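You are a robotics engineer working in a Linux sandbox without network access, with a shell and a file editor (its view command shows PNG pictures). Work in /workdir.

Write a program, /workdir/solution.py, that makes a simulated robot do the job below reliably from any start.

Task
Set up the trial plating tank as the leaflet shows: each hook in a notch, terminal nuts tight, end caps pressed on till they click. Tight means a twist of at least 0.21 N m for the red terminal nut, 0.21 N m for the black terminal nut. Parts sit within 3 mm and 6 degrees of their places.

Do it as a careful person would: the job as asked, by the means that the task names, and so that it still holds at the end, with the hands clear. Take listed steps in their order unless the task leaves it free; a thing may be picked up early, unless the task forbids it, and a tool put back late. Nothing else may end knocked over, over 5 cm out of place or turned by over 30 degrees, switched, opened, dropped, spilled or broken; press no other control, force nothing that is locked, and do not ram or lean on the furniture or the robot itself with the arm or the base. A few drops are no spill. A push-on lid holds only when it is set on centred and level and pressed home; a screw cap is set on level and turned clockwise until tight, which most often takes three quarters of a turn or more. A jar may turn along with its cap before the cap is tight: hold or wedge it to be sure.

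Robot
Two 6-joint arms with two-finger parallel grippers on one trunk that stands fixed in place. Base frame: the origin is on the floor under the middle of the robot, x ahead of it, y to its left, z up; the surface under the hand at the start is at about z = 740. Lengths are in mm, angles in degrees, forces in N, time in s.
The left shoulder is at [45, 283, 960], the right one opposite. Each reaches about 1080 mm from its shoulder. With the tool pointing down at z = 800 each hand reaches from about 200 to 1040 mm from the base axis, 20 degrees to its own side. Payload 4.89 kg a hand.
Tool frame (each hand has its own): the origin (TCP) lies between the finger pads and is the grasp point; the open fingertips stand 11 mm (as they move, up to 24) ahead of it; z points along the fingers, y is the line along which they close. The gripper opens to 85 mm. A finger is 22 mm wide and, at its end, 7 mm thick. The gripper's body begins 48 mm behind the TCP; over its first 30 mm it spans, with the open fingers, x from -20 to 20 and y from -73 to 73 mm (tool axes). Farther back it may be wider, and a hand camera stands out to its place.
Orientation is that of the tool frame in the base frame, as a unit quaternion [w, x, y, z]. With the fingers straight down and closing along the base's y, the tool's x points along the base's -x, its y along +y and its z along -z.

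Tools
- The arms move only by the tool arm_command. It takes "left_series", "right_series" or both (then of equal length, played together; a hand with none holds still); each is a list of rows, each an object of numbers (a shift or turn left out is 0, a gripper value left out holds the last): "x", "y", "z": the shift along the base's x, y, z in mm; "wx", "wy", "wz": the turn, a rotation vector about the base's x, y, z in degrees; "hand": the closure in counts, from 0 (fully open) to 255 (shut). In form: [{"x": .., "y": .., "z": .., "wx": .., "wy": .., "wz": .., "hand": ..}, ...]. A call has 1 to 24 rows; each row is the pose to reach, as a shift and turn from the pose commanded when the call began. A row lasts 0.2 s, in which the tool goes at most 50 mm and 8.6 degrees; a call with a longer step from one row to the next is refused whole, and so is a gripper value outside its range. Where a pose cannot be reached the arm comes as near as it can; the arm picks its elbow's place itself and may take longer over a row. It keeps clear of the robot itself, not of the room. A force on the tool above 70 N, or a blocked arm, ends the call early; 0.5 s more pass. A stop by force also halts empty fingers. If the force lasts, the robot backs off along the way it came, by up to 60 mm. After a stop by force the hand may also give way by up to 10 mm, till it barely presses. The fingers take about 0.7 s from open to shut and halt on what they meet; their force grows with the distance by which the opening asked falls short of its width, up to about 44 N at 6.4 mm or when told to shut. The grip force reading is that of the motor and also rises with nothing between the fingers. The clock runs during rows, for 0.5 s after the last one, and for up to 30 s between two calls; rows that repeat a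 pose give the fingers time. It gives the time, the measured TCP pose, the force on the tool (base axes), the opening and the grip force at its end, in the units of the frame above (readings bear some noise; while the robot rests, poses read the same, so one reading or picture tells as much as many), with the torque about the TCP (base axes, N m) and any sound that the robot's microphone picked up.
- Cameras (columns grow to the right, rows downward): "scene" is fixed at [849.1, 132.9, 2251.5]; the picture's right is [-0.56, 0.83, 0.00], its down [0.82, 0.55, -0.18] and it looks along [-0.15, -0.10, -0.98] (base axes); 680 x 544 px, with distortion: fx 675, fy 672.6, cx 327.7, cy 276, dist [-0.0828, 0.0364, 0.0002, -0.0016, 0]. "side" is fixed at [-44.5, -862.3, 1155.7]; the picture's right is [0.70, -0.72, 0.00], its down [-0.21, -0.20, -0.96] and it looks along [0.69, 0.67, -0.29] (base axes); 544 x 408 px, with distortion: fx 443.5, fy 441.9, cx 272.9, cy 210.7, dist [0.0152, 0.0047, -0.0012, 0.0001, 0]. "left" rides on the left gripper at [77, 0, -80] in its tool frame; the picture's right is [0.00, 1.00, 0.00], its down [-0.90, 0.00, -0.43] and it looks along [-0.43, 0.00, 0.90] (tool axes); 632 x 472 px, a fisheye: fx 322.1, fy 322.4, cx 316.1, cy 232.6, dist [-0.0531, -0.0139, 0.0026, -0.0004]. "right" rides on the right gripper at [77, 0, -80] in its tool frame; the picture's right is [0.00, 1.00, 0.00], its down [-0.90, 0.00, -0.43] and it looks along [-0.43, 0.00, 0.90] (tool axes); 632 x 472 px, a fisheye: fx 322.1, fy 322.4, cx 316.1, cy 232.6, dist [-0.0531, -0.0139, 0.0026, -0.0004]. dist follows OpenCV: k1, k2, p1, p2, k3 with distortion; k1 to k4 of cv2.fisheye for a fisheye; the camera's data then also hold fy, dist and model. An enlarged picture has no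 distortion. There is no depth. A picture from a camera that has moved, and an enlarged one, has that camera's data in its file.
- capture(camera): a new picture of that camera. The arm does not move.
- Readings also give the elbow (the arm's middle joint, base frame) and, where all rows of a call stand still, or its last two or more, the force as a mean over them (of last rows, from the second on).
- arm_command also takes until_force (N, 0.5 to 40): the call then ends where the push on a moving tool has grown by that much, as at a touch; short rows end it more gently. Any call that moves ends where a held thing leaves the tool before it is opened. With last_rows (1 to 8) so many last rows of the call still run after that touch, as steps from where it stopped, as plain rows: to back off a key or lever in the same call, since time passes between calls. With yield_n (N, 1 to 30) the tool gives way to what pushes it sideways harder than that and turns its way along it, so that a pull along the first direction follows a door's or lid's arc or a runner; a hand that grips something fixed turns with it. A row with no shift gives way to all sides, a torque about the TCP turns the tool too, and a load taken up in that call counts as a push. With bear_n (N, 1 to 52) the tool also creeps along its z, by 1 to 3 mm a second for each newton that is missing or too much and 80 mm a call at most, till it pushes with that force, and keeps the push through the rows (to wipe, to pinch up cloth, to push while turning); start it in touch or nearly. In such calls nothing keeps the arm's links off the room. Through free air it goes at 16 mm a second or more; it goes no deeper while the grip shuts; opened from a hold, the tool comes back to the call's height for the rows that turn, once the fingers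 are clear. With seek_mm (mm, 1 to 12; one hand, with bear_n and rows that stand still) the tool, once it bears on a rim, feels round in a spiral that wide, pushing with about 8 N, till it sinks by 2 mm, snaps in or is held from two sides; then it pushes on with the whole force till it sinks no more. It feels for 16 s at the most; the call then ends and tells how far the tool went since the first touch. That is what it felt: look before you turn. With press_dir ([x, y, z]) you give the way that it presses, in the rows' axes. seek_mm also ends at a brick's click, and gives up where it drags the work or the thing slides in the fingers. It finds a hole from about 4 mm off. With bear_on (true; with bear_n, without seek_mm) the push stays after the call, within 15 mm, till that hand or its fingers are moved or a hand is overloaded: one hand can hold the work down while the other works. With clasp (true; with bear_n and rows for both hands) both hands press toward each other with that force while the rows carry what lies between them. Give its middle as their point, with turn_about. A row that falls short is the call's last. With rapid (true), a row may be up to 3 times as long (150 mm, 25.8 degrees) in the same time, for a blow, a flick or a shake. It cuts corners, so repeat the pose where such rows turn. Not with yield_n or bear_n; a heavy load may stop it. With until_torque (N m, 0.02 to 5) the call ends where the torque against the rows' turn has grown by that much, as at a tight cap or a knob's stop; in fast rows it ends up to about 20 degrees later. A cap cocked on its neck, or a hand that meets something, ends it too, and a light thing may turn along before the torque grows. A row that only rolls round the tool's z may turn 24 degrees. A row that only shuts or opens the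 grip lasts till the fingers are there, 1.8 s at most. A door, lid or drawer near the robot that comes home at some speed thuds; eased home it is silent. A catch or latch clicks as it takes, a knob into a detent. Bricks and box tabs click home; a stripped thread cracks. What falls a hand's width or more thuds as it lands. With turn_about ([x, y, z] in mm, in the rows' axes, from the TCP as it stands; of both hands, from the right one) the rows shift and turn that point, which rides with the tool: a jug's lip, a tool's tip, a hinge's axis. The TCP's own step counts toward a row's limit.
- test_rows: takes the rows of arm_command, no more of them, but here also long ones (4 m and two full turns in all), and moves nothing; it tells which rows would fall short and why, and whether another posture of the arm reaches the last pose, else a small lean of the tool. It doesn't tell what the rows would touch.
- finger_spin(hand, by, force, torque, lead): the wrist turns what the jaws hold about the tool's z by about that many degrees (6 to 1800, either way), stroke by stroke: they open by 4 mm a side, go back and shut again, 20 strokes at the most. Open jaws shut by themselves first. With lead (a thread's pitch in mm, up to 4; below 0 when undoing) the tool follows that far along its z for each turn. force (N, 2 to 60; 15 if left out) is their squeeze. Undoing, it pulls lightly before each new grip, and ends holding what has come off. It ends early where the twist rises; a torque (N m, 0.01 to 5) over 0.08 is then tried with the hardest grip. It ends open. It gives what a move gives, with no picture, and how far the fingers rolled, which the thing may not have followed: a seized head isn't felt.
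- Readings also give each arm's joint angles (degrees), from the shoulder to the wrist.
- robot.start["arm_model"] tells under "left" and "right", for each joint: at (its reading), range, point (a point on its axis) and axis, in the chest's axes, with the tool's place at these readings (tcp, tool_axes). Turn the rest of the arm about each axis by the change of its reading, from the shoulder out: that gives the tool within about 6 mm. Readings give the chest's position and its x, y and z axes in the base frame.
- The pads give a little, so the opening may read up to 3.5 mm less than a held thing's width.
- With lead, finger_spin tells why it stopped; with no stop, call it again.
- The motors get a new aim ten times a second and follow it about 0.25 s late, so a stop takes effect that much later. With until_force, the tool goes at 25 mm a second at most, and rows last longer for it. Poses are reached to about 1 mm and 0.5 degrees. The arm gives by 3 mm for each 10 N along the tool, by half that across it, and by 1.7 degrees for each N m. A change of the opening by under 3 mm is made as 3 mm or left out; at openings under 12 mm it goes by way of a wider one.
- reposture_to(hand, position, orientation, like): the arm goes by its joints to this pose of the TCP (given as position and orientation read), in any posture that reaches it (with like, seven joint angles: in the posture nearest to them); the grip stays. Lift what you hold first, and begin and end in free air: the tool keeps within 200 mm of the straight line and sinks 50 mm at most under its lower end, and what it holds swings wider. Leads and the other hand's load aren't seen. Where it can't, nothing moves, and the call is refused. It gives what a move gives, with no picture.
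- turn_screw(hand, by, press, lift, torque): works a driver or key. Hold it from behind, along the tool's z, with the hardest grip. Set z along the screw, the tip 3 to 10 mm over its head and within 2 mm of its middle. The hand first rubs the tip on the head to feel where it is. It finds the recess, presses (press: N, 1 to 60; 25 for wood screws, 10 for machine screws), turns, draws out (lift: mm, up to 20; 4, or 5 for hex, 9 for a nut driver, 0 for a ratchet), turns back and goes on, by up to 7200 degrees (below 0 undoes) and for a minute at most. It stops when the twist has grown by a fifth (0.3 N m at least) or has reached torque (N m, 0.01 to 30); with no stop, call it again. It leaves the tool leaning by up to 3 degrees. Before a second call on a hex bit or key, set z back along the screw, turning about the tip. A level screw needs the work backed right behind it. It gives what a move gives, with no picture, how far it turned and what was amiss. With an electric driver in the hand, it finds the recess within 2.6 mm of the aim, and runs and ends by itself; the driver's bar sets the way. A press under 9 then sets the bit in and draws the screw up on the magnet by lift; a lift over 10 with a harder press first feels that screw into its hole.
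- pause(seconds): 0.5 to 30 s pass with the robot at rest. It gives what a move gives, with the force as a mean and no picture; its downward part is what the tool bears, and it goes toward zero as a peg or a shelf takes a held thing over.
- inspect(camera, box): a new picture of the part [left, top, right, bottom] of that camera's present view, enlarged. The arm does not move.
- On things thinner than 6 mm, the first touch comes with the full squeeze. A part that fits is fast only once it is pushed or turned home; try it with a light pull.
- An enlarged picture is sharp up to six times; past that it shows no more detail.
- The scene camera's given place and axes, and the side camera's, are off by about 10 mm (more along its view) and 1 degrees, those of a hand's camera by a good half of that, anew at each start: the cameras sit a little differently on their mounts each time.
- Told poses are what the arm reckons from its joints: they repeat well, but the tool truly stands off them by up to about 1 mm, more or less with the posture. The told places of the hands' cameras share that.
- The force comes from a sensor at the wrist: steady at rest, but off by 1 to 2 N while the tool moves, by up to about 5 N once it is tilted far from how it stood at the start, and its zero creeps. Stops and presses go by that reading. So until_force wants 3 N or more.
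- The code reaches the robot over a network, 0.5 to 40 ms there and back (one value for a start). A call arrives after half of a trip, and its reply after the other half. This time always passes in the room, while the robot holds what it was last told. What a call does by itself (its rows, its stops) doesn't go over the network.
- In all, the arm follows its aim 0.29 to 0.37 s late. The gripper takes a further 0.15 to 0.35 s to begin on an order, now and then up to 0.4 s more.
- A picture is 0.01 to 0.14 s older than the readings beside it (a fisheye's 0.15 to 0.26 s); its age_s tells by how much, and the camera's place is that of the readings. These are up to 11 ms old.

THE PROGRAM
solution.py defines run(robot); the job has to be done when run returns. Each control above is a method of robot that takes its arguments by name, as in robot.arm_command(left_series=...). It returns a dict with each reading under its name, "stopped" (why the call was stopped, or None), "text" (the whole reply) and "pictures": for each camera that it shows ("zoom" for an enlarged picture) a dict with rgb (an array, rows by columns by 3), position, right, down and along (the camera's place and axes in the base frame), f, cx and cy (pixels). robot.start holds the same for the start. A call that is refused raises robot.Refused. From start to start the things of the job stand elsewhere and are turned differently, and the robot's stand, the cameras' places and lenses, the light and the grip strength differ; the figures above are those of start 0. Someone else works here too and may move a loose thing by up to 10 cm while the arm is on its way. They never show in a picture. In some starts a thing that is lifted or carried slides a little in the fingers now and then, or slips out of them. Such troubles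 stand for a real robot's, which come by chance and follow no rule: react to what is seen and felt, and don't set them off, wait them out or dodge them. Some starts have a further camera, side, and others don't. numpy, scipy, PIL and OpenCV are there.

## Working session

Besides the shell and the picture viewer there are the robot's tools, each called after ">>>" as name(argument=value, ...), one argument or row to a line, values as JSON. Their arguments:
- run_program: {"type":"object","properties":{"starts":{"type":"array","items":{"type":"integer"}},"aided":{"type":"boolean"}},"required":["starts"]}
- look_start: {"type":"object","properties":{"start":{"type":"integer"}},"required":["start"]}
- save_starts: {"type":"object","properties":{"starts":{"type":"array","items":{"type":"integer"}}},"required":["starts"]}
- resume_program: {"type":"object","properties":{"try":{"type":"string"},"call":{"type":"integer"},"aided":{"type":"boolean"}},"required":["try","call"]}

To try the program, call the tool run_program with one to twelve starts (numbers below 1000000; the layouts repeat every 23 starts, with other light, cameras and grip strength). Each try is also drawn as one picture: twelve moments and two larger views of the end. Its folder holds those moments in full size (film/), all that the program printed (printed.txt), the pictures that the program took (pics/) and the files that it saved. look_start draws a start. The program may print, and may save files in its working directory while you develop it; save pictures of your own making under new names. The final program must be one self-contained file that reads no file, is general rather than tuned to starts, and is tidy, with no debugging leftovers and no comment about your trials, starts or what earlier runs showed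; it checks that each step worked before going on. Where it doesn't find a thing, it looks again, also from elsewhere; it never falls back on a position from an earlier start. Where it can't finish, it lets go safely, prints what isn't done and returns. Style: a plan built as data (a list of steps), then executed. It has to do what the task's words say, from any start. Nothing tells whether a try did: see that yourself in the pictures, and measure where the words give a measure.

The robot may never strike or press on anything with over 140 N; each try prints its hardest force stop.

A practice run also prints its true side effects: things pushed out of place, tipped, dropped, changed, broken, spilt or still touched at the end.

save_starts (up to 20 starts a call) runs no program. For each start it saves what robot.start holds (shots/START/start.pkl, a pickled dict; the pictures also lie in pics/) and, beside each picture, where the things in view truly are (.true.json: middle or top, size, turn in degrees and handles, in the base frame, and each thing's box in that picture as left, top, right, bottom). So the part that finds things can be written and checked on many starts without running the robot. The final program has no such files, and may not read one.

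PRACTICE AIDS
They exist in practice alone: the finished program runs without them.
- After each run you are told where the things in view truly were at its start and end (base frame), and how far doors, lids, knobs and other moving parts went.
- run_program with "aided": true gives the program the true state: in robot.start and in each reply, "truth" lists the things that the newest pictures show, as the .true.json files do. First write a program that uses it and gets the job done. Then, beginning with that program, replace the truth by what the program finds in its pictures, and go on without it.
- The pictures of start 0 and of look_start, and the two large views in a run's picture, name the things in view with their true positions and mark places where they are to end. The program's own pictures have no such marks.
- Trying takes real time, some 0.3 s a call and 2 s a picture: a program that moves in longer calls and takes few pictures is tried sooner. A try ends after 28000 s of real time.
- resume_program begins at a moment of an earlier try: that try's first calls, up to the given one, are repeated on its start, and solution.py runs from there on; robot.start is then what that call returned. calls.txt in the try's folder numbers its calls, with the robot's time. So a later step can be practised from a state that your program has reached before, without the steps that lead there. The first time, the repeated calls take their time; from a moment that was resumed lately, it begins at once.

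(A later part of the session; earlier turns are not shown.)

```bash
cd /workdir; sed -n 260,460p src/70_grips.py; cat src/75_room.py
```

```text
        return (tilt < 50) & (tips[:, 2] > (-15 if kind in HANGERS else -4))

    def takers(self, arm):
        """The best ways for an arm to seat the part if it may take it as it likes."""
        if arm not in self._takers:
            options = np.nonzero(self.suits(self.holds, self.widths))[0] if self.step else np.zeros(0, int)
            if len(self.step.turns if self.step else ()) > 2:
                options = options[np.abs(self.holds[options, 1, 1]) > 0.999]
            merit = self.costs[options] + (tilt_of(self.holds[options]) / 55) ** 2
            moves = [(k, self.seating(arm, self.holds[k], self.widths[k]))
                     for k in options[np.argsort(merit)][:140 if self.part.kind in BARS else 14]]
            self._takers[arm] = sorted(((move.cost + self.costs[k] + self.mistrust(move.hold), move)
                                        for k, move in moves if move.action), key=lambda pair: pair[0])
        return self._takers[arm]

    def passing(self, arm, hold, width, limit):
        """The best way to hand the part to the other arm for seating."""
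        rolls = turn(EZ, np.arange(0, 360, 45) if self.step and len(self.step.turns) > 2 else np.zeros(1))
        tries, margin = 0, 1.2 if arm.held else 2.8
        for cost, taker in self.takers(arm.other):
            if cost + PASS_COST >= limit or tries > 5:
                break
            for theirs in rolls @ taker.hold:
                if share_well(hold, width, theirs, taker.width, margin) and share_well(theirs, taker.width, hold, width, margin):
                    tries += 1
                    strain, where = self.meeting(arm, hold, width, theirs, taker.width)
                    if np.isfinite(strain):
                        return Move(cost + PASS_COST + strain, "pass", self.part, arm.other, where, theirs, taker.width)
        return NO_MOVE

    def meeting(self, arm, hold, width, theirs, their_width):
        """Cost and pose of the part at which both arms can have their holds on it."""
        level = frame(-(hold[:3, 2] + theirs[:3, 2]) + 1e-3, hold[:3, 2] - theirs[:3, 2] + 1e-3 * EX).T
        turns = np.array([turn(EZ, np.arange(0, 360, 20)) @ turn(EX, a) @ turn(EY, b) @ pose(level)
                          for a in (0, -35, 35, -70, 70) for b in (0, -25, 25)]).reshape(-1, 4, 4)
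        places = np.array([(x, y, self.world.top + z) for x in (400, 500) for y in (0, -150, 150) for z in (170, 280)])
        poses = moved(turns @ shift(*-self.part.shape.middle), places[:, None]).reshape(-1, 4, 4)
        over_tank = (np.abs(apply(inverse(self.world.tank.pose), places)[:, :2]) < (190, 150)).all(1)
        cost = np.repeat((places[:, 2] - self.world.top) / 500 + over_tank, len(turns))
        sides = ((arm, hold, width), (arm.other, theirs, their_width))
        for one, its, _ in sides:
            for tools in (poses @ its, poses @ its @ shift(z=-STAND_OFF)):
                q = one.joints(tools)
                cost += 0.1 * (tilt_of(tools) / 55) ** 2 + np.maximum(0, 1 - np.minimum(q - one.limits[0], one.limits[1] - q).min(1) / 20)
        wrists = [(poses @ its @ shift(z=-TOOL_LENGTH))[:, 1, 3] * one.side for one, its, _ in sides]
        cost += np.maximum(0, sum(wrists) + 100) / 60
        best = np.argsort(cost)[:min(60, np.isfinite(cost).sum())]
        for k in np.array_split(best, 4):
            if not len(k):
                break
            joints = [one.joints(poses[k] @ its) for one, its, _ in sides]
            (a, a_sizes), (b, b_sizes) = (one.balls(q, size + GAPE, False) for (one, _, size), q in zip(sides, joints))
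            apart = norm(a[:, :, None] - b[:, None]) - a_sizes[:, None] - b_sizes
            gap = np.minimum(apart[:, :LINKS].min((1, 2)), apart[:, :, :LINKS].min((1, 2)))
            for one, its, size in sides:
                for back in (0, STAND_OFF):
                    gap = np.minimum(gap, one.clearance(one.joints(poses[k] @ its @ shift(z=-back)), False, size + GAPE, self.skip))
            gap = np.minimum(gap, self.world.clearance(apply(poses[k], self.part.shape.sparse_skin), 0, self.skip))
            if gap.max() > 25:
                return cost[k[(gap > 25).argmax()]], poses[k[(gap > 25).argmax()]]
        return np.inf, None

    @cached_property
    def free_places(self):
        """The two roomiest places near the front of the bench."""
        cells = np.array([(x, y, self.world.top + 8) for x in range(350, 520, 25) for y in range(-500, 500, 25)], float)
        merit = self.world.gaps(cells, 0, self.skip, 150, bench=False) - np.abs(cells[:, :2] - (420, 0)) @ (0.1, 0.08)
        first = cells[merit.argmax()]
        return first, cells[(merit - 1e3 * (norm(cells - first) < 180)).argmax()]

    def resting(self, arm, hold, width):
        """The best way to put the part down where it is easy to take up again; at worst just as it hangs."""
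        shape, balls, poses, cost = self.part.shape, gripper_balls(width + GAPE, True), [], []
        for down, further in rests(self.part.kind) + [(hold[:3, 2], 3)]:
            lying = pose(frame(-unit(down), (0.6, 0.1, 0.8)).T) @ shift(*-shape.middle)
            lying = moved(lying, EZ * (1 - apply(lying, shape.skin)[:, 2].min()))
            tool = lying @ hold
            rise, slope = max(0, 0.5 + (balls[:, 3] - apply(tool, balls[:, :3])[:, 2]).max()), abs(tool[2, 1])
            if tilt_of(tool) < 78 and slope < 0.7 and rise < 15:
                poses += [moved(turn(EZ, np.arange(0, 360, 30)) @ lying, (*place[:2], self.world.top + rise))
                          for place in self.free_places]
                cost += [REST_COST * (1 + further) + slope + rise / (1 if self.part.kind in SMALL else 8)] * 24
        if not poses:
            return NO_MOVE
        poses, cost = np.vstack(poses), np.array(cost) + 2 * self.part.rests * bool(self.step)
        cost += 0.15 * np.maximum(0, 30 - self.world.clearance(apply(poses, shape.sparse_skin), 0, self.skip, bench=False))
        cost += strain(arm, poses @ hold, width + GAPE, None, self.skip)
        return Move(cost.min(), "rest", self.part, arm, poses[cost.argmin()], hold, width) if np.isfinite(cost.min()) else NO_MOVE

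    def onward(self, arm, hold, width, limit=np.inf):
        """The best next move for an arm that has this hold on the part."""
        best = self.seating(arm, hold, width)
        best = replace(best, cost=best.cost + self.mistrust(hold))
        if min(best.cost, limit) > PASS_COST + 0.5:
            best = cheapest([best, self.passing(arm, hold, width, min(best.cost, limit))])
        if min(best.cost, limit) > REST_COST:
            best = cheapest([best, self.resting(arm, hold, width)])
        return best

    def mistrust(self, holds):
        """A cost for holds like those that have failed."""
        return sum(1.5 * np.exp(-norm(holds[..., :3, 3] - failed[:3, 3]) / 12) for failed in self.part.failed)

    # --- getting the part out

    @cached_property
    def holders(self):
        """The stand or the tank, if the part is an instrument that sticks in one of their holes."""
        rod = apply(self.part.pose, np.linspace(0, self.part.shape.bounds[0, 2], 30)[:, None] * EZ)
        return [thing for thing in self.world.all("stand", "tank") if self.part.kind in INSTRUMENTS and thing.distance(rod).min() < -1.5]

    @cached_property
    def ways(self):
        """Ways out to try, as tuples of legs, the plainest first."""
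        lengthwise = self.part.pose[:3, 2] * np.sign(self.part.pose[2, 2])
        if self.holders:
            return [(tuple(lengthwise * 125),)]
        nearest = min(self.world.all(*FIXTURES), key=lambda fixture: fixture.distance(self.part.middle)[0])
        ways = [[lift * EZ] for lift in (70, 140)] + [[3 * EZ, run * lengthwise, 70 * EZ] for run in (50, 130)]
        ways += [[rise * EZ, run * way, lift * EZ] for run in (12, 40, 90, 160) for rise in (4, 22, 50) for lift in (70, 140)
                 for way in bearing(heading(nearest.pose) + np.arange(0, 360, 30))]
        return [tuple(map(tuple, legs)) for legs in ways]

    def part_cost(self, legs):
        """What it costs to move the part alone along the legs: it may brush loose parts, and nothing else."""
        if legs not in self._part_costs:
            skin, shifts, loose = self.part.skin, along_legs(legs), self.world.loose
            skip, cost = [self.part, *loose, *self.holders], np.inf
            allowed = self.world.clearance(skin, 0, skip, 2, bench=False, clutter=False) - 1
            if (self.world.clearance(skin + shifts[-1], 0, self.skip, 12) > 10
                    and self.world.clearance(skin + shifts[:, None], 0, skip, 2, bench=False, clutter=False).min() > allowed):
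                brushed = self.world.clearance(skin + shifts[:, None], 0, [self.part, *self.world.without(*loose)], 2,
                                               bench=False, clutter=False).min() < -1
                cost = norm(np.array(legs)).sum() / 400 + 0.15 * len(legs) + 2 * brushed
            self._part_costs[legs] = cost
        return self._part_costs[legs]

    def way_out(self, arm, hold, width):
        """Cost and corners (as shifts) of the best way to take the part out into free air."""
        tool, balls, best = self.part.pose @ hold, gripper_balls(width, True), (np.inf, None)
        skip = [self.part, *self.world.loose]
        turned_skin = apply(self.part.pose @ squared(hold, width), self.part.shape.skin) if self.skewed else None
        backward = [] if self.holders else [((0, 0, 5), tuple(-130 * tool[:3, 2]))]
        for number, legs in enumerate(self.ways[:2] + backward + self.ways[2:]):
            if best[0] < 1 + number / 40:
                break
            cost = self.part_cost(legs)
            if cost >= best[0]:
                continue
            shifts = along_legs(legs)
            tools = moved(tool, shifts[::-2])
            if (arm.reaches(tools).all() and arm.clearance(arm.joints(tools[:1]), False, width, self.skip)[0] > 4
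                    and self.world.clearance(apply(tools, balls[:, :3]), balls[:, 3], skip, 3, clutter=False).min() > 0.2
                    and not (self.skewed and self.world.clearance(turned_skin + shifts[shifts[:, 2] > 55, None], 0, skip, 3,
                                                                  bench=False, clutter=False).min(initial=3) < 1)):
                best = cost, np.cumsum(legs, 0)
        return best

    def approaches(self, numbers):
        """Those of the numbered holds at which the open fingers can get: cost, arm, number and gape."""
        options, tools = [], self.part.pose @ self.holds[numbers]
        for arm, width in itertools.product(self.rig.arms, np.unique(self.widths[numbers])):
            k = np.nonzero(self.widths[numbers] == width)[0]
            for gape, extra in ((GAPE, 0), (NARROW_GAPE, 1)):
                cost = strain(arm, tools[k], width + gape, None, self.skip) + self.costs[numbers[k]] + extra
                cost += 3 * np.abs(tools[k, 2, 1]) * (abs(self.part.pose[2, 2]) < 0.3) + self.mistrust(self.holds[numbers[k]])
                options += [(c, arm, j, gape) for c, j in zip(cost, numbers[k]) if np.isfinite(c)]
                k = k[~np.isfinite(cost)]
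        return options

    def picking(self):
        """The best way to pick the part up from where it lies."""
        tools, best, tried = self.part.pose @ self.holds, NO_MOVE, []
        numbers = np.nonzero((tilt_of(tools) < 80) & (np.abs(tools[:, 2, 1]) < 0.6))[0]
        numbers = numbers[np.argsort(self.costs[numbers] + self.mistrust(self.holds[numbers]))]
        least_onward = np.where(self.suits(self.holds, self.widths), 0, PASS_COST) if self.step else np.full(len(tools), REST_COST)
        for batch in np.array_split(numbers, len(numbers) // 3000 + 1):
            options = [] if best.action else self.approaches(batch)
            for cost, arm, k, gape in sorted(options, key=lambda option: option[0] + least_onward[option[2]]):
                hold, width = self.holds[k], self.widths[k]
                if cost + least_onward[k] >= best.cost or len(tried) > 100:
                    break
                if not opens_round(self.part.shape, hold[None], width + gape, 1)[0] or any(
                        one is arm and dot(hold[:3, :3], other[:3, :3]).min() > 0.99 and norm(hold[:3, 3] - other[:3, 3]) < 9
                        for one, other in tried):
                    continue
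                onward = self.onward(arm, hold, width, best.cost - cost).cost
                tried += [(arm, hold)] * bool(np.isfinite(onward))
                if cost + onward < best.cost:
                    extra, way_out = self.way_out(arm, hold, width)
                    best = cheapest([best, Move(cost + onward + extra, "pick", self.part, arm, self.part.pose, hold, width, gape,
                                                way_out=way_out, skewed=self.skewed)])
        return best


# ---------------------------------------------------------------------------------------------
# Making room for a part that lies too cramped for a plain grip
# ---------------------------------------------------------------------------------------------

HANDLES = {  # where the fingertips go to pinch a fixture from above, the line of closing, the width
    "rack": [((x, y, 103), EY, 14) for x in (0, -45, 45) for y in (-33, 33)] + [((x, 0, 100), EX, 10) for x in (-113, 113)],
    "tank": [((0, -101.4, 106), EY, 5.8), ((0, 81.1, 113), EY, 47.1), ((-126, 0.7, 113), EX, 38), ((126, 0.7, 113), EX, 38)],
}
FAIR, SLIDE_COST = 10.0, 3.0


def sliding(rig, fixture, goal):
    """The best way to slide a fixture to a pose. It had better not sweep anything along."""
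    world, way, best = rig.world, goal[:3, 3] - fixture.pose[:3, 3], NO_MOVE
    riders, poses = world.riders(fixture), between(fixture.pose, goal, 10)
    skin, skip = apply(poses, fixture.shape.surface(4)), [fixture, *riders]
    if world.clearance(skin, 0, [*skip, *world.loose], 5, bench=False, clutter=False).min() < 2 or skin[..., 0].min() < 300:
        return NO_MOVE
    swept = sum(fixture.shape.distance(apply(inverse(poses), part.skin)).min() < min(fixture.distance(part.skin).min(), 1) - 1.5
                for part in world.loose if part not in riders)
    cost = SLIDE_COST + norm(way) / 100 + 3 * swept + 5 * world.snags(skin, 3).any() + (fixture.kind == "tank")
    for (tip, axis, width), flip, arm in itertools.product(HANDLES[fixture.kind], SIDES, rig.arms):
        hold = pose(frame(-EZ, cross(flip * axis, -EZ)), tip + EZ * finger_reach(width))
        effort = (strain(arm, fixture.pose[None] @ hold, width + 10, None, [fixture])[0]
                  + strain(arm, poses @ hold, width + 10, None, [*skip, *world.loose]).max()
                  + 5 * (1 - abs(unit(way) @ fixture.pose[:3, :3] @ axis)) + norm(cross(hold[:3, 3], axis)[2:]) / 100)
        best = cheapest([best, Move(cost + effort, "slide", fixture, arm, goal, hold, width, 10)])
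    return best


def taking_out(rig, part):
    """The best way to pick a part up just to put it down in the open."""
    move = Planner(rig, part).picking()
    return move if move.cost < FAIR else cheapest([move, Planner(rig, part, skewed=True).picking()])


def sliding_clear(rig, part, neighbours):
    """The best way to slide the rack or the tank so that a part can be got at, its neighbours aside."""
    world, best = rig.world, NO_MOVE
    slides = [sliding(rig, fixture, fixture.pose @ shift(*distance * way)) for fixture in world.all(*HANDLES)
              if fixture.distance(part.middle)[0] < 300 for way in bearing(np.arange(0, 360, 90)) for distance in (60, 110, 160)]
    for skewed in (False, True):
        for slide in sorted(slides, key=lambda move: move.cost):
            if slide.cost + REST_COST + 2 * skewed < best.cost:
                with world.supposing(neighbours):
                    world.carry(slide.part, slide.pose)
                    after = Planner(rig, part, skewed=skewed).picking().cost
                best = cheapest([best, replace(slide, cost=slide.cost + after)])
    return best


def making_room(rig, part, waiting=()):
    """The best next move to get a cramped part into the open: take it with a skewed grip, take a
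    neighbour away, or slide a fixture. The waiting parts are those that this one is in the way of."""
    world, best = rig.world, taking_out(rig, part)
    if best.cost < FAIR:
        return best
    gaps = {other: other.distance(part.skin).min() for other in world.loose if other is not part and other not in waiting}
    neighbours = sorted((other for other in gaps if gaps[other] < 90), key=gaps.get)
    if neighbours:
        with world.supposing(neighbours):
            alone = taking_out(rig, part).cost
        if alone < best.cost - 1:
            for other in neighbours:
                move = making_room(rig, other, (*waiting, part))
                if move.action:
                    return move
    slide = sliding_clear(rig, part, neighbours)
    return slide if slide.cost < best.cost + 1 else best
```

```bash
cd /workdir; cat src/78_inspect.py src/90_job.py
```

```text
# ---------------------------------------------------------------------------------------------
# Measuring parts in the fingers and in their seats
# ---------------------------------------------------------------------------------------------

ON_BENCH, LEVEL = (4, 4, 0.7, 1, 1, 5), (4, 4, 0.05, 0.01, 0.01, 1)
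CLOSING_IN, PLAIN = (2, 1.2, 0.7, 0.5), 0.33


def some_points(thing, count=40):
    return apply(thing.pose, thing.shape.points[::max(1, len(thing.shape.points) // count)])


def slips(part, pads, views, others):
    """The likeliest poses that a part may have slid and swung to between the pads."""
    steps, thin = np.arange(-12, 13, 3), max(1, len(part.shape.points) // 60)
    shifts = np.array([(x, 0, z) for x in steps for z in steps if np.hypot(x, z) < 13]) @ pads[:3, :3].T
    swings = np.arange(-30, 31, 10) if part.kind in SMALL else np.arange(-60, 61, 4)
    swung, found = pads @ turn(EY, swings) @ inverse(pads) @ part.pose, np.zeros((len(swings), len(shifts)))
    for (k, T), view in itertools.product(enumerate(swung), views):
        points, tangents = visible_edges(part.shape, T, view, others, thin)
        inner = view.holds(apply(T, points), 60)
        found[k] += np.nan_to_num(glance(points[inner], tangents[inner], moved(T, shifts), view, 1.8)) / (1 + 10 / (inner.sum() + 0.1))
    return distinct(moved(swung[:, None], shifts).reshape(-1, 4, 4)[np.argsort(-found.ravel())], part.shape, 4)


class Inspector:
    """A hand's own camera tells little along its line of sight, so the other hand's looks on from the side."""

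    def __init__(self, rig, scout):
        self.rig, self.scout, self.world = rig, scout, rig.world

    def sight(self, arm, part):
        """Is a part still where it was seen? Mends its pose."""
        view = arm.picture(some_points(part), 30)
        T, tally = fit(part.shape, part.pose, [view], self.world.without(part), CLOSING_IN, ON_BENCH)
        there = support(tally) > PLAIN and norm(apply(T, part.shape.middle) - part.middle) < 3
        part.pose = T if there else part.pose
        return there

    def unshifted(self, arm):
        """Does the part sit in the fingers as it did, as far as the hand's own camera can tell?"""
        part, view = arm.load, arm.picture(some_points(arm.load), 30)
        T, tally = fit(part.shape, part.pose, [view], self.world.things, CLOSING_IN, (2, 0.7, 1, 1, 3, 1), arm.pose[:3, :3])
        return support(tally) > 0.4 and alike(T, part.pose)

    def post_watcher(self, arm, spot=None):
        """Send the other arm to see the part in this one's hand, and a spot too. Gives the arms that see it."""
        points = frame_points = some_points(arm.load)
        if spot is not None:
            points, frame_points = (np.vstack([points, disc(spot + 2 * EZ, radius)]) for radius in (15, 50))
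        own_eye = (arm.pose @ arm.mount)[:3, 3]
        for T in self.scout.viewpoints(arm.other, points, frame_points, 2, [own_eye], (), arm.hand)[0]:
            with suppress(Setback):
                arm.other.travel(T)
                return [arm, arm.other]
        arm.other.park()
        return [arm]

    def pictures(self, arms, part, spot=None):
        points = some_points(part) if spot is None else np.vstack([some_points(part), disc(spot, 45)])
        return [arm.picture(points, 30) for arm in arms]

    def gauge(self, arm, views, guesses=()):
        """Measure how the part sits in the fingers. Tells whether it was seen."""
        part, others, pads = arm.load, self.world.things, arm.pose @ shift(z=finger_reach(arm.width) - 5)
        slack = (4, 0.7, 4, 1.5, 3, 1.5) if part.kind in SMALL else (8, 1, 8, 10, 20, 10)
        slack = slack if len(views) > 1 else (2, 0.7, 1, 1, 4, 1)
        found = [fit(part.shape, T, views, others, CLOSING_IN, slack, pads[:3, :3], pads[:3, 3])
                 for T in (part.pose, *guesses, *slips(part, pads, views, others))]
        scores = [support(tally) - 0.04 * bool(k) for k, (_, tally) in enumerate(found)]
        if max(scores) > PLAIN:
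            arm.grip = inverse(arm.pose) @ found[np.argmax(scores)][0]
        return max(scores) > PLAIN

    def base(self, step):
        """What a step's part is seated on."""
        bars = [bar for bar in self.world.all(*BARS) if step.kind in HANGERS and bar.seat and bar.seat.place[1] == step.place[1]]
        return bars[0] if bars else self.world.tank

    def align(self, views, base, spot):
        """Make the views agree with the first about where a base stands, round a spot. Gives how far
        that is from where it was thought to be, or None if it is not seen."""
        others = self.world.without(base) + [arm.load for arm in self.rig.arms if arm.held]
        T, tally = fit(base.shape, base.pose, views, others, (2.5, 1.5, 0.8, 0.5), LEVEL, pivot=spot)
        if support(tally) < PLAIN:
            return None
        seen = [fit(base.shape, T, [view], others, CLOSING_IN[1:], (1, 1, 0.05, 0.01, 0.01, 0.1), pivot=spot)[0] for view in views]
        for view, its in zip(views, seen):
            view.pose = seen[0] @ inverse(its) @ view.pose
        return seen[0] @ inverse(base.pose)

    def sits(self, T, step):
        """Is this pose of a part well within what is allowed for the place of a step?"""
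        local = inverse(self.world.tank.pose @ shift(*step.place)) @ T
        angle = angle_between(local[:3, 2], EZ) if len(step.turns) > 2 else min(differ(local, turn(EZ, a))[1] for a in step.turns)
        return norm(local[:3, 3]) < 2.6 and angle < 5

    def shows_seated(self, part, views):
        drift = self.align(views, self.base(part.seat), part.pose[:3, 3])
        if drift is None:
            return False
        T, tally = fit(part.shape, drift @ part.pose, views, self.world.without(part), CLOSING_IN, (3, 3, 3, 3, 3, 8),
                       pivot=part.pose[:3, 3])
        return support(tally) > PLAIN - 0.05 and self.sits(inverse(drift) @ T, part.seat)

    def verify(self, part, views):
        """Check a seated part, from further sides if these views leave a doubt; if it is amiss, it counts as loose."""
        if not self.shows_seated(part, views):
            frame_points = np.vstack([some_points(part), disc(part.pose[:3, 3], 50)])
            if not self.shows_seated(part, self.scout.look(some_points(part), 4, frame_points, (), (part,))):
                part.seat = None
                self.scout.confirm(part)

    def review(self):
        """Check again all that merely hangs or stands in its seat."""
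        parts = [part for part in self.world.all(*INSTRUMENTS, *HANGERS) if part.seat]
        tops = np.array([apply(part.pose, (0, 0, part.shape.bounds[1, 2])) for part in parts])
        views = self.scout.look(tops + EZ, 4, some_points(self.world.tank))
        for part in parts:
            self.verify(part, views)


# ---------------------------------------------------------------------------------------------
# The job, in the leaflet's order
# ---------------------------------------------------------------------------------------------

ON_BAR, IN_NOTCH = DECK + BAR_END, DECK + 10.7
TIDY = Step("whatever was slid aside back in its place", None, None)
PLAN = [
    Step("heater in its hole", "heater", (-70, HOLE_Y, DECK)),
    Step("thermometer in its hole", "thermometer", (0, HOLE_Y, DECK)),
    Step("air pipe in its hole", "air pipe", (70, HOLE_Y, DECK)),
    Step("front anode bar", "anode bar", (0, FRONT_Y, DECK)),
    Step("cathode bar", "cathode bar", (0, MIDDLE_Y, DECK)),
    Step("back anode bar", "anode bar", (0, BACK_Y, DECK)),
    Step("front red nut", "red nut", (POST_X, FRONT_Y, ON_BAR)),
    Step("black nut", "black nut", (-POST_X, MIDDLE_Y, ON_BAR)),
    Step("back red nut", "red nut", (POST_X, BACK_Y, ON_BAR)),
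    Step("front end cap", "cap", (-POST_X, FRONT_Y, ON_BAR)),
    Step("middle end cap", "cap", (POST_X, MIDDLE_Y, ON_BAR)),
    Step("back end cap", "cap", (-POST_X, BACK_Y, ON_BAR)),
    *(Step(f"panel at {x} mm", "panel", (x, MIDDLE_Y, IN_NOTCH)) for x in (-60, 0, 60)),
    *(Step(f"{name} anode at {x} mm", "anode", (x, y, IN_NOTCH))
      for name, y in (("front", FRONT_Y), ("back", BACK_Y)) for x in (-40, 40)),
    TIDY,
]


def run(robot):
    rig = Rig(robot)
    scout = Scout(rig)
    worker = Worker(rig, scout)
    try:
        scout.survey()
        for _ in range(3):
            for step in PLAN:
                worker.do(step)
            worker.inspector.review()
            if all(map(worker.done, PLAN)):
                break
    except (Setback, Impasse) as trouble:
        print(f"Stopped early: {trouble}.")
    worker.wind_up()
    left = [step.label for step in PLAN if not worker.done(step)]
    print(f"Not done: {', '.join(left)}." if left else "The tank is set up.")
```

```bash
cd /workdir; cat src/80_work.py
```

```text
# ---------------------------------------------------------------------------------------------
# Carrying the moves out
# ---------------------------------------------------------------------------------------------

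MOVES_PER_STEP, COSTLY = 24, 16.0
NUT_TORQUE, NUT_PITCH = 0.3, 1.25
ENTERED = {"red nut": 11.5, "black nut": 11.5, "cap": 5.5, "panel": 3.5, "anode": 3.5}


def probes(kind, height):
    """Sideways shifts to try when a part is stopped at a height over its seat."""
    if kind in HANGERS:
        return np.outer((0, 1, -1, 2, -2), 1.2 * EY if height > 9 else 2 * EX)
    return np.vstack([0 * EZ, 1.5 * bearing(np.arange(0, 360, 90)), 2.7 * bearing(np.arange(30, 390, 60))])


class Worker:
    def __init__(self, rig, scout):
        self.rig, self.scout, self.world = rig, scout, rig.world
        self.inspector, self.dead_ends = Inspector(rig, scout), 0
        self.actions = {"pick": self.pick, "pass": self.hand_over, "rest": self.put_down, "seat": self.seat, "slide": self.slide}

    @property
    def carrier(self):
        return next((arm for arm in self.rig.arms if arm.held), None)

    @property
    def displaced(self):
        return [thing for thing in self.world.things if thing.home is not None]

    def done(self, step):
        return any(thing.seat is step for thing in self.world.things) if step.kind else not self.displaced

    def do(self, step):
        """Make moves until a step is done; a move that fails is mistrusted from then on."""
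        trouble, self.dead_ends = "too many moves", 0
        for _ in range(MOVES_PER_STEP):
            move = NO_MOVE
            try:
                self.mind_load()
                if self.done(step) and not self.carrier:
                    return
                move = self.next_move(step)
                if move.action:
                    self.actions[move.action](move, step)
            except Setback as setback:
                trouble = setback
                if move.action:
                    move.part.failed.append(move.hold)
        raise Impasse(f"{step.label}: {trouble}")

    def next_move(self, step):
        arm = self.carrier
        if arm:
            seats = arm.firm and arm.held.kind == step.kind and not self.done(step)
            return Planner(self.rig, arm.held, step if seats else None).onward(arm, inverse(arm.grip), arm.width)
        if not step.kind:
            return cheapest(sliding(self.rig, fixture, fixture.home) for fixture in self.displaced)
        parts = [part for part in self.world.loose if part.kind == step.kind]
        for part in parts:
            if part.kind not in SMALL and self.inspector.sits(part.pose, step):
                part.seat = step
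                return NO_MOVE
        best = cheapest(Planner(self.rig, part, step).picking() for part in parts)
        if best.cost > COSTLY:
            best = next((move for move in (making_room(self.rig, part) for part in parts) if move.action), best)
        if not best.action:
            self.look_again(step.kind, parts)
        return best

    def look_again(self, kind, parts):
        """No move was found: see whether the parts lie otherwise than thought, or find further ones."""
        self.dead_ends += 1
        if self.dead_ends > 3:
            raise Impasse(f"no {kind} can be got at" if parts else f"no further {kind} was found")
        for part in parts:
            self.scout.confirm(part)
        if kind in self.scout.missing():
            self.scout.search(kind, self.world.tank.middle)

    def mind_load(self):
        """Notice a part that has slipped, and look for it if it has left the fingers."""
        arm = self.carrier
        if arm and not arm.holds:
            part, arm.held = arm.load, None
            arm.back_off()
            arm.spread(WIDE_OPEN)
            self.scout.search(part.kind, part.middle)
        elif arm and abs(arm.opening - arm.width) > 4:
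            arm.width, arm.firm = round(arm.opening), False

    def wind_up(self):
        """Put down what is in hand, put back what was slid aside, and take the hands away."""
        with suppress(Impasse):
            self.do(TIDY)
        for arm in 2 * self.rig.arms:
            arm.park()

    # --- taking hold and letting go

    def approach(self, move):
        move.arm.other.park()
        move.arm.spread(move.width + move.gape)
        move.arm.travel(move.part.pose @ move.hold @ shift(z=-STAND_OFF))

    def take(self, move, T):
        """Go in from the stand-off and close the fingers on the part at its pose, or come out again."""
        arm, tool = move.arm, T @ move.hold
        arm.settle(tool @ shift(z=-STAND_OFF))
        left = arm.creep(tool, 8, 4)
        if (arm.creep(tool, 4, 1) if 1 < left < 8 else left) < 2.5:
            arm.spread(0)
            if (1 if move.skewed else move.width - 3.5) < arm.opening < move.width + 3:
                arm.width = round(arm.opening) if move.skewed else move.width
                return
            arm.spread(move.width + move.gape)
        arm.creep(tool @ shift(z=-STAND_OFF), 15)
        raise Setback(f"the fingers did not get hold of the {move.part.kind}")

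    def note_grip(self, move, T):
        """The part that was at this pose is now held, midway between the pads."""
        arm = move.arm
        arm.held, arm.grip, arm.firm = move.part, inverse(arm.pose) @ T, not move.skewed
        arm.grip[1, 3] = inverse(move.hold)[1, 3]

    def let_go(self, arm, gape):
        """Open the fingers and draw them back. Gives the part, which stays where it is."""
        part, arm.held = arm.held, None
        part.pose = arm.pose @ arm.grip
        self.world.things.append(part)
        arm.spread(arm.width + gape)
        arm.back_off()
        return part

    def regauge(self, arm, arms=None, guesses=()):
        """Measure the grip afresh. Tells whether it is as the last move was planned for."""
        before = arm.load.pose
        views = self.inspector.pictures(arms or self.inspector.post_watcher(arm), arm.load)
        if not self.inspector.gauge(arm, views, guesses):
            arm.firm = False
            return False
        return alike(before, arm.load.pose)

    # --- the moves

    def pick(self, move, step):
        arm, part = move.arm, move.part
        self.approach(move)
        if not self.inspector.sight(arm, part) and not part.confirmed:
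            part.confirmed = self.scout.confirm(part)
            return
        part.confirmed = False
        try:
            self.take(move, part.pose)
            self.draw_out(move)
        except Setback:
            if not arm.held:
                self.scout.confirm(part)
            raise
        if move.skewed or not self.inspector.unshifted(arm):
            self.regauge(arm, guesses=[arm.load.pose @ squared(move.hold, arm.width)])

    def draw_out(self, move):
        """Take the gripped part along its way out; if it sticks, put it back."""
        arm, part, way = move.arm, move.part, [move.arm.pose]
        self.world.things.remove(part)
        self.note_grip(move, part.pose)
        for corner in moved(way[0], move.way_out):
            if arm.creep(corner, 12) > 4:
                for T in way[::-1]:
                    arm.creep(T, 8)
                self.let_go(arm, move.gape)
                raise Setback(f"the {part.kind} did not come free")
            way.append(corner)

    def hand_over(self, move, step):
        taker, giver = move.arm, move.arm.other
        taker.spread(move.width + GAPE)
        giver.travel(move.pose @ inverse(giver.grip))
        taker.travel(move.pose @ move.hold @ shift(z=-STAND_OFF))
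        if self.regauge(giver, [giver, taker]):
            T = giver.load.pose
            self.take(move, T)
            self.note_grip(move, T)
            giver.held = None
            giver.spread(giver.width + GAPE)
            giver.back_off()

    def put_down(self, move, step):
        arm = move.arm
        arm.other.park()
        arm.travel(moved(move.pose, 60 * EZ) @ move.hold)
        if arm.firm and not self.inspector.unshifted(arm) and not self.regauge(arm):
            return
        arm.other.park()
        if arm.creep(moved(move.pose, 10 * EZ) @ move.hold, 5) < 1:
            arm.creep(moved(move.pose, -6 * EZ) @ move.hold, 4, 1.5)
        part = self.let_go(arm, GAPE)
        part.failed, part.rests = [], part.rests + 1
        self.scout.confirm(part)

    def slide(self, move, step):
        arm, fixture = move.arm, move.part
        self.approach(move)
        try:
            self.take(move, fixture.pose)
            grip = inverse(arm.pose) @ fixture.pose
            fixture.home = fixture.pose if fixture.home is None else fixture.home
            with suppress(Setback):
                arm.creep(move.pose @ inverse(grip), 30, 4)
            self.world.carry(fixture, pose(fixture.pose[:3, :3], [*(arm.pose @ grip)[:2, 3], fixture.pose[2, 3]]))
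            arm.spread(move.width + move.gape)
            arm.back_off()
        finally:
            self.scout.relocate(fixture)
        if alike(fixture.pose, fixture.home, 20, 10):
            fixture.home = None
        for part in self.world.loose:
            if part.kind == step.kind and fixture.distance(part.middle)[0] < 160:
                self.scout.confirm(part)

    def seat(self, move, step):
        arm, part, spot = move.arm, move.part, move.pose[:3, 3]
        hover, tool = moved(move.pose, (step.entry + HOVER) * EZ), move.pose @ move.hold
        arm.travel(hover @ move.hold)
        rolled = tool @ turn(EZ, np.arange(0, 360 if step.kind in NUTS else 1, 60))
        arm.claims = [*rolled[arm.reaches(rolled)], tool @ shift(z=-STAND_OFF), moved(tool, step.entry / 2 * EZ)]
        try:
            arms = self.inspector.post_watcher(arm, spot)
            seat = self.aim(arm, arms, move.pose, step)
            if seat is not None and step.kind in HANGERS:
                for height in (step.entry, 27):
                    arm.creep(moved(seat, height * EZ + 5 * seat[:3, 1]) @ inverse(arm.grip), 6)
                seat = self.aim(arm, arms, move.pose, step)
            if seat is not None:
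                seat = self.insert(arm, seat @ shift(y=-0.5 * (step.kind in HANGERS)), step, move.drop)
                self.finish(arm, arms, seat, move.pose, step)
        finally:
            arm.claims = []
            if arm.held and arm.holds and arm.load.pose[2, 3] < hover[2, 3] - 10:
                arm.creep(moved(arm.pose, (hover[2, 3] - arm.load.pose[2, 3]) * EZ), 15)

    # --- seating

    def aim(self, arm, arms, seat, step):
        """Measure the part in hand and its seat. Gives the pose that this arm has to bring the
        part to, or None if things have shifted so that the move must be planned anew."""
        tank, before = self.world.tank, arm.load.pose
        views = self.inspector.pictures(arms, arm.load, seat[:3, 3])
        drift = self.inspector.align(views, self.inspector.base(step), seat[:3, 3])
        if drift is None:
            self.scout.relocate(tank)
            return None
        if differ(drift @ seat, seat)[0] > 3:
            self.world.carry(tank, drift @ tank.pose)
            return None
        arm.firm = self.inspector.gauge(arm, views)
        if not (arm.firm and alike(before, arm.load.pose)):
            return None
        if step.kind in SMALL:
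            arm.grip = pose(frame(-EZ, arm.grip[:3, 0]), arm.grip[:3, 3])
        return drift @ seat

    def lower(self, arm, seat, step, drop):
        """Let the part straight down over a seat till it touches. Gives its height then."""
        hold, heights, bottom = inverse(arm.grip), [arm.load.pose[2, 3] - seat[2, 3]], drop or -2.5
        arm.settle(moved(seat, heights[0] * EZ) @ hold)
        while heights[-1] > bottom:
            near = heights[-1] < 24 or step.kind in INSTRUMENTS and -22 < heights[-1] - step.entry < 8
            heights.append(max(bottom, heights[-1] - (1.5 if near else 5)))
        arm.feel(moved(seat, np.outer(heights, EZ)) @ hold, 5)
        return arm.load.pose[2, 3] - seat[2, 3]

    def insert(self, arm, seat, step, drop):
        """Bring the part down into its seat, feeling round where it is stopped. Gives the seat as felt."""
        height, entered = self.lower(arm, seat, step, drop), max(ENTERED.get(step.kind, 6), drop + 1.5)
        while height > entered:
            for aside in probes(step.kind, height):
                arm.line(moved(arm.pose, (seat[2, 3] + height + 4 - arm.load.pose[2, 3]) * EZ))
                reached = self.lower(arm, seat @ shift(*aside), step, drop)
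                if reached < max(height - 3, entered):
                    seat, height = seat @ shift(*aside), reached
                    break
            else:
                raise Setback(f"the {step.kind} does not go into its seat")
        return seat

    def finish(self, arm, arms, felt, seat, step):
        """Fasten the part if need be, let go of it and check it."""
        if step.kind in NUTS:
            self.tighten(arm, felt)
        part = self.let_go(arm, 14 if step.kind in NUTS else 10)
        if step.kind == "cap":
            self.press_home(arm, felt)
        part.pose, part.seat, part.failed, arm.claims = seat, step, [], []
        if step.kind not in SMALL:
            self.inspector.verify(part, self.inspector.pictures(arms, part, seat[:3, 3]))

    def tighten(self, arm, seat):
        """Screw the nut down till the twist is reached, with the tool on the post's axis from the second stroke on."""
        rolled = 0
        for by in (150, 1050, 1050, 1050, 1050):
            reply = self.rig.call("finger_spin", hand=arm.name, by=by, force=20, torque=NUT_TORQUE, lead=NUT_PITCH)
            rolled += reply["fingers rolled"]
            if "torque asked for" in (reply["stopped"] or ""):
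                break
            arm.settle(pose(arm.pose[:3, :3], [*seat[:2, 3], arm.pose[2, 3]]), 0.6)
        else:
            self.let_go(arm, 14)
            raise Impasse("a nut does not get tight")
        if rolled < 1200:
            self.rig.call("finger_spin", hand=arm.name, by=-rolled - 360, force=30, lead=-NUT_PITCH)
            raise Setback("the nut went on askew")

    def press_home(self, arm, seat):
        """Press on the cap with the shut fingertips till it clicks."""
        above = arm.pose
        top = pose(above[:3, :3], seat[:3, 3] + EZ * (SHAPES["cap"].bounds[1, 2] + finger_reach(0)))
        arm.spread(0)
        arm.creep(moved(top, 7 * EZ), 5)
        for force in (28, 40):
            arm.creep(moved(top, -16 * EZ), force, 1)
            clicked = "snap" in str(self.rig.readings.get("heard"))
            arm.line(above if clicked or force == 40 else moved(top, 5 * EZ))
            if clicked:
                return
        raise Impasse("a cap does not click")
```

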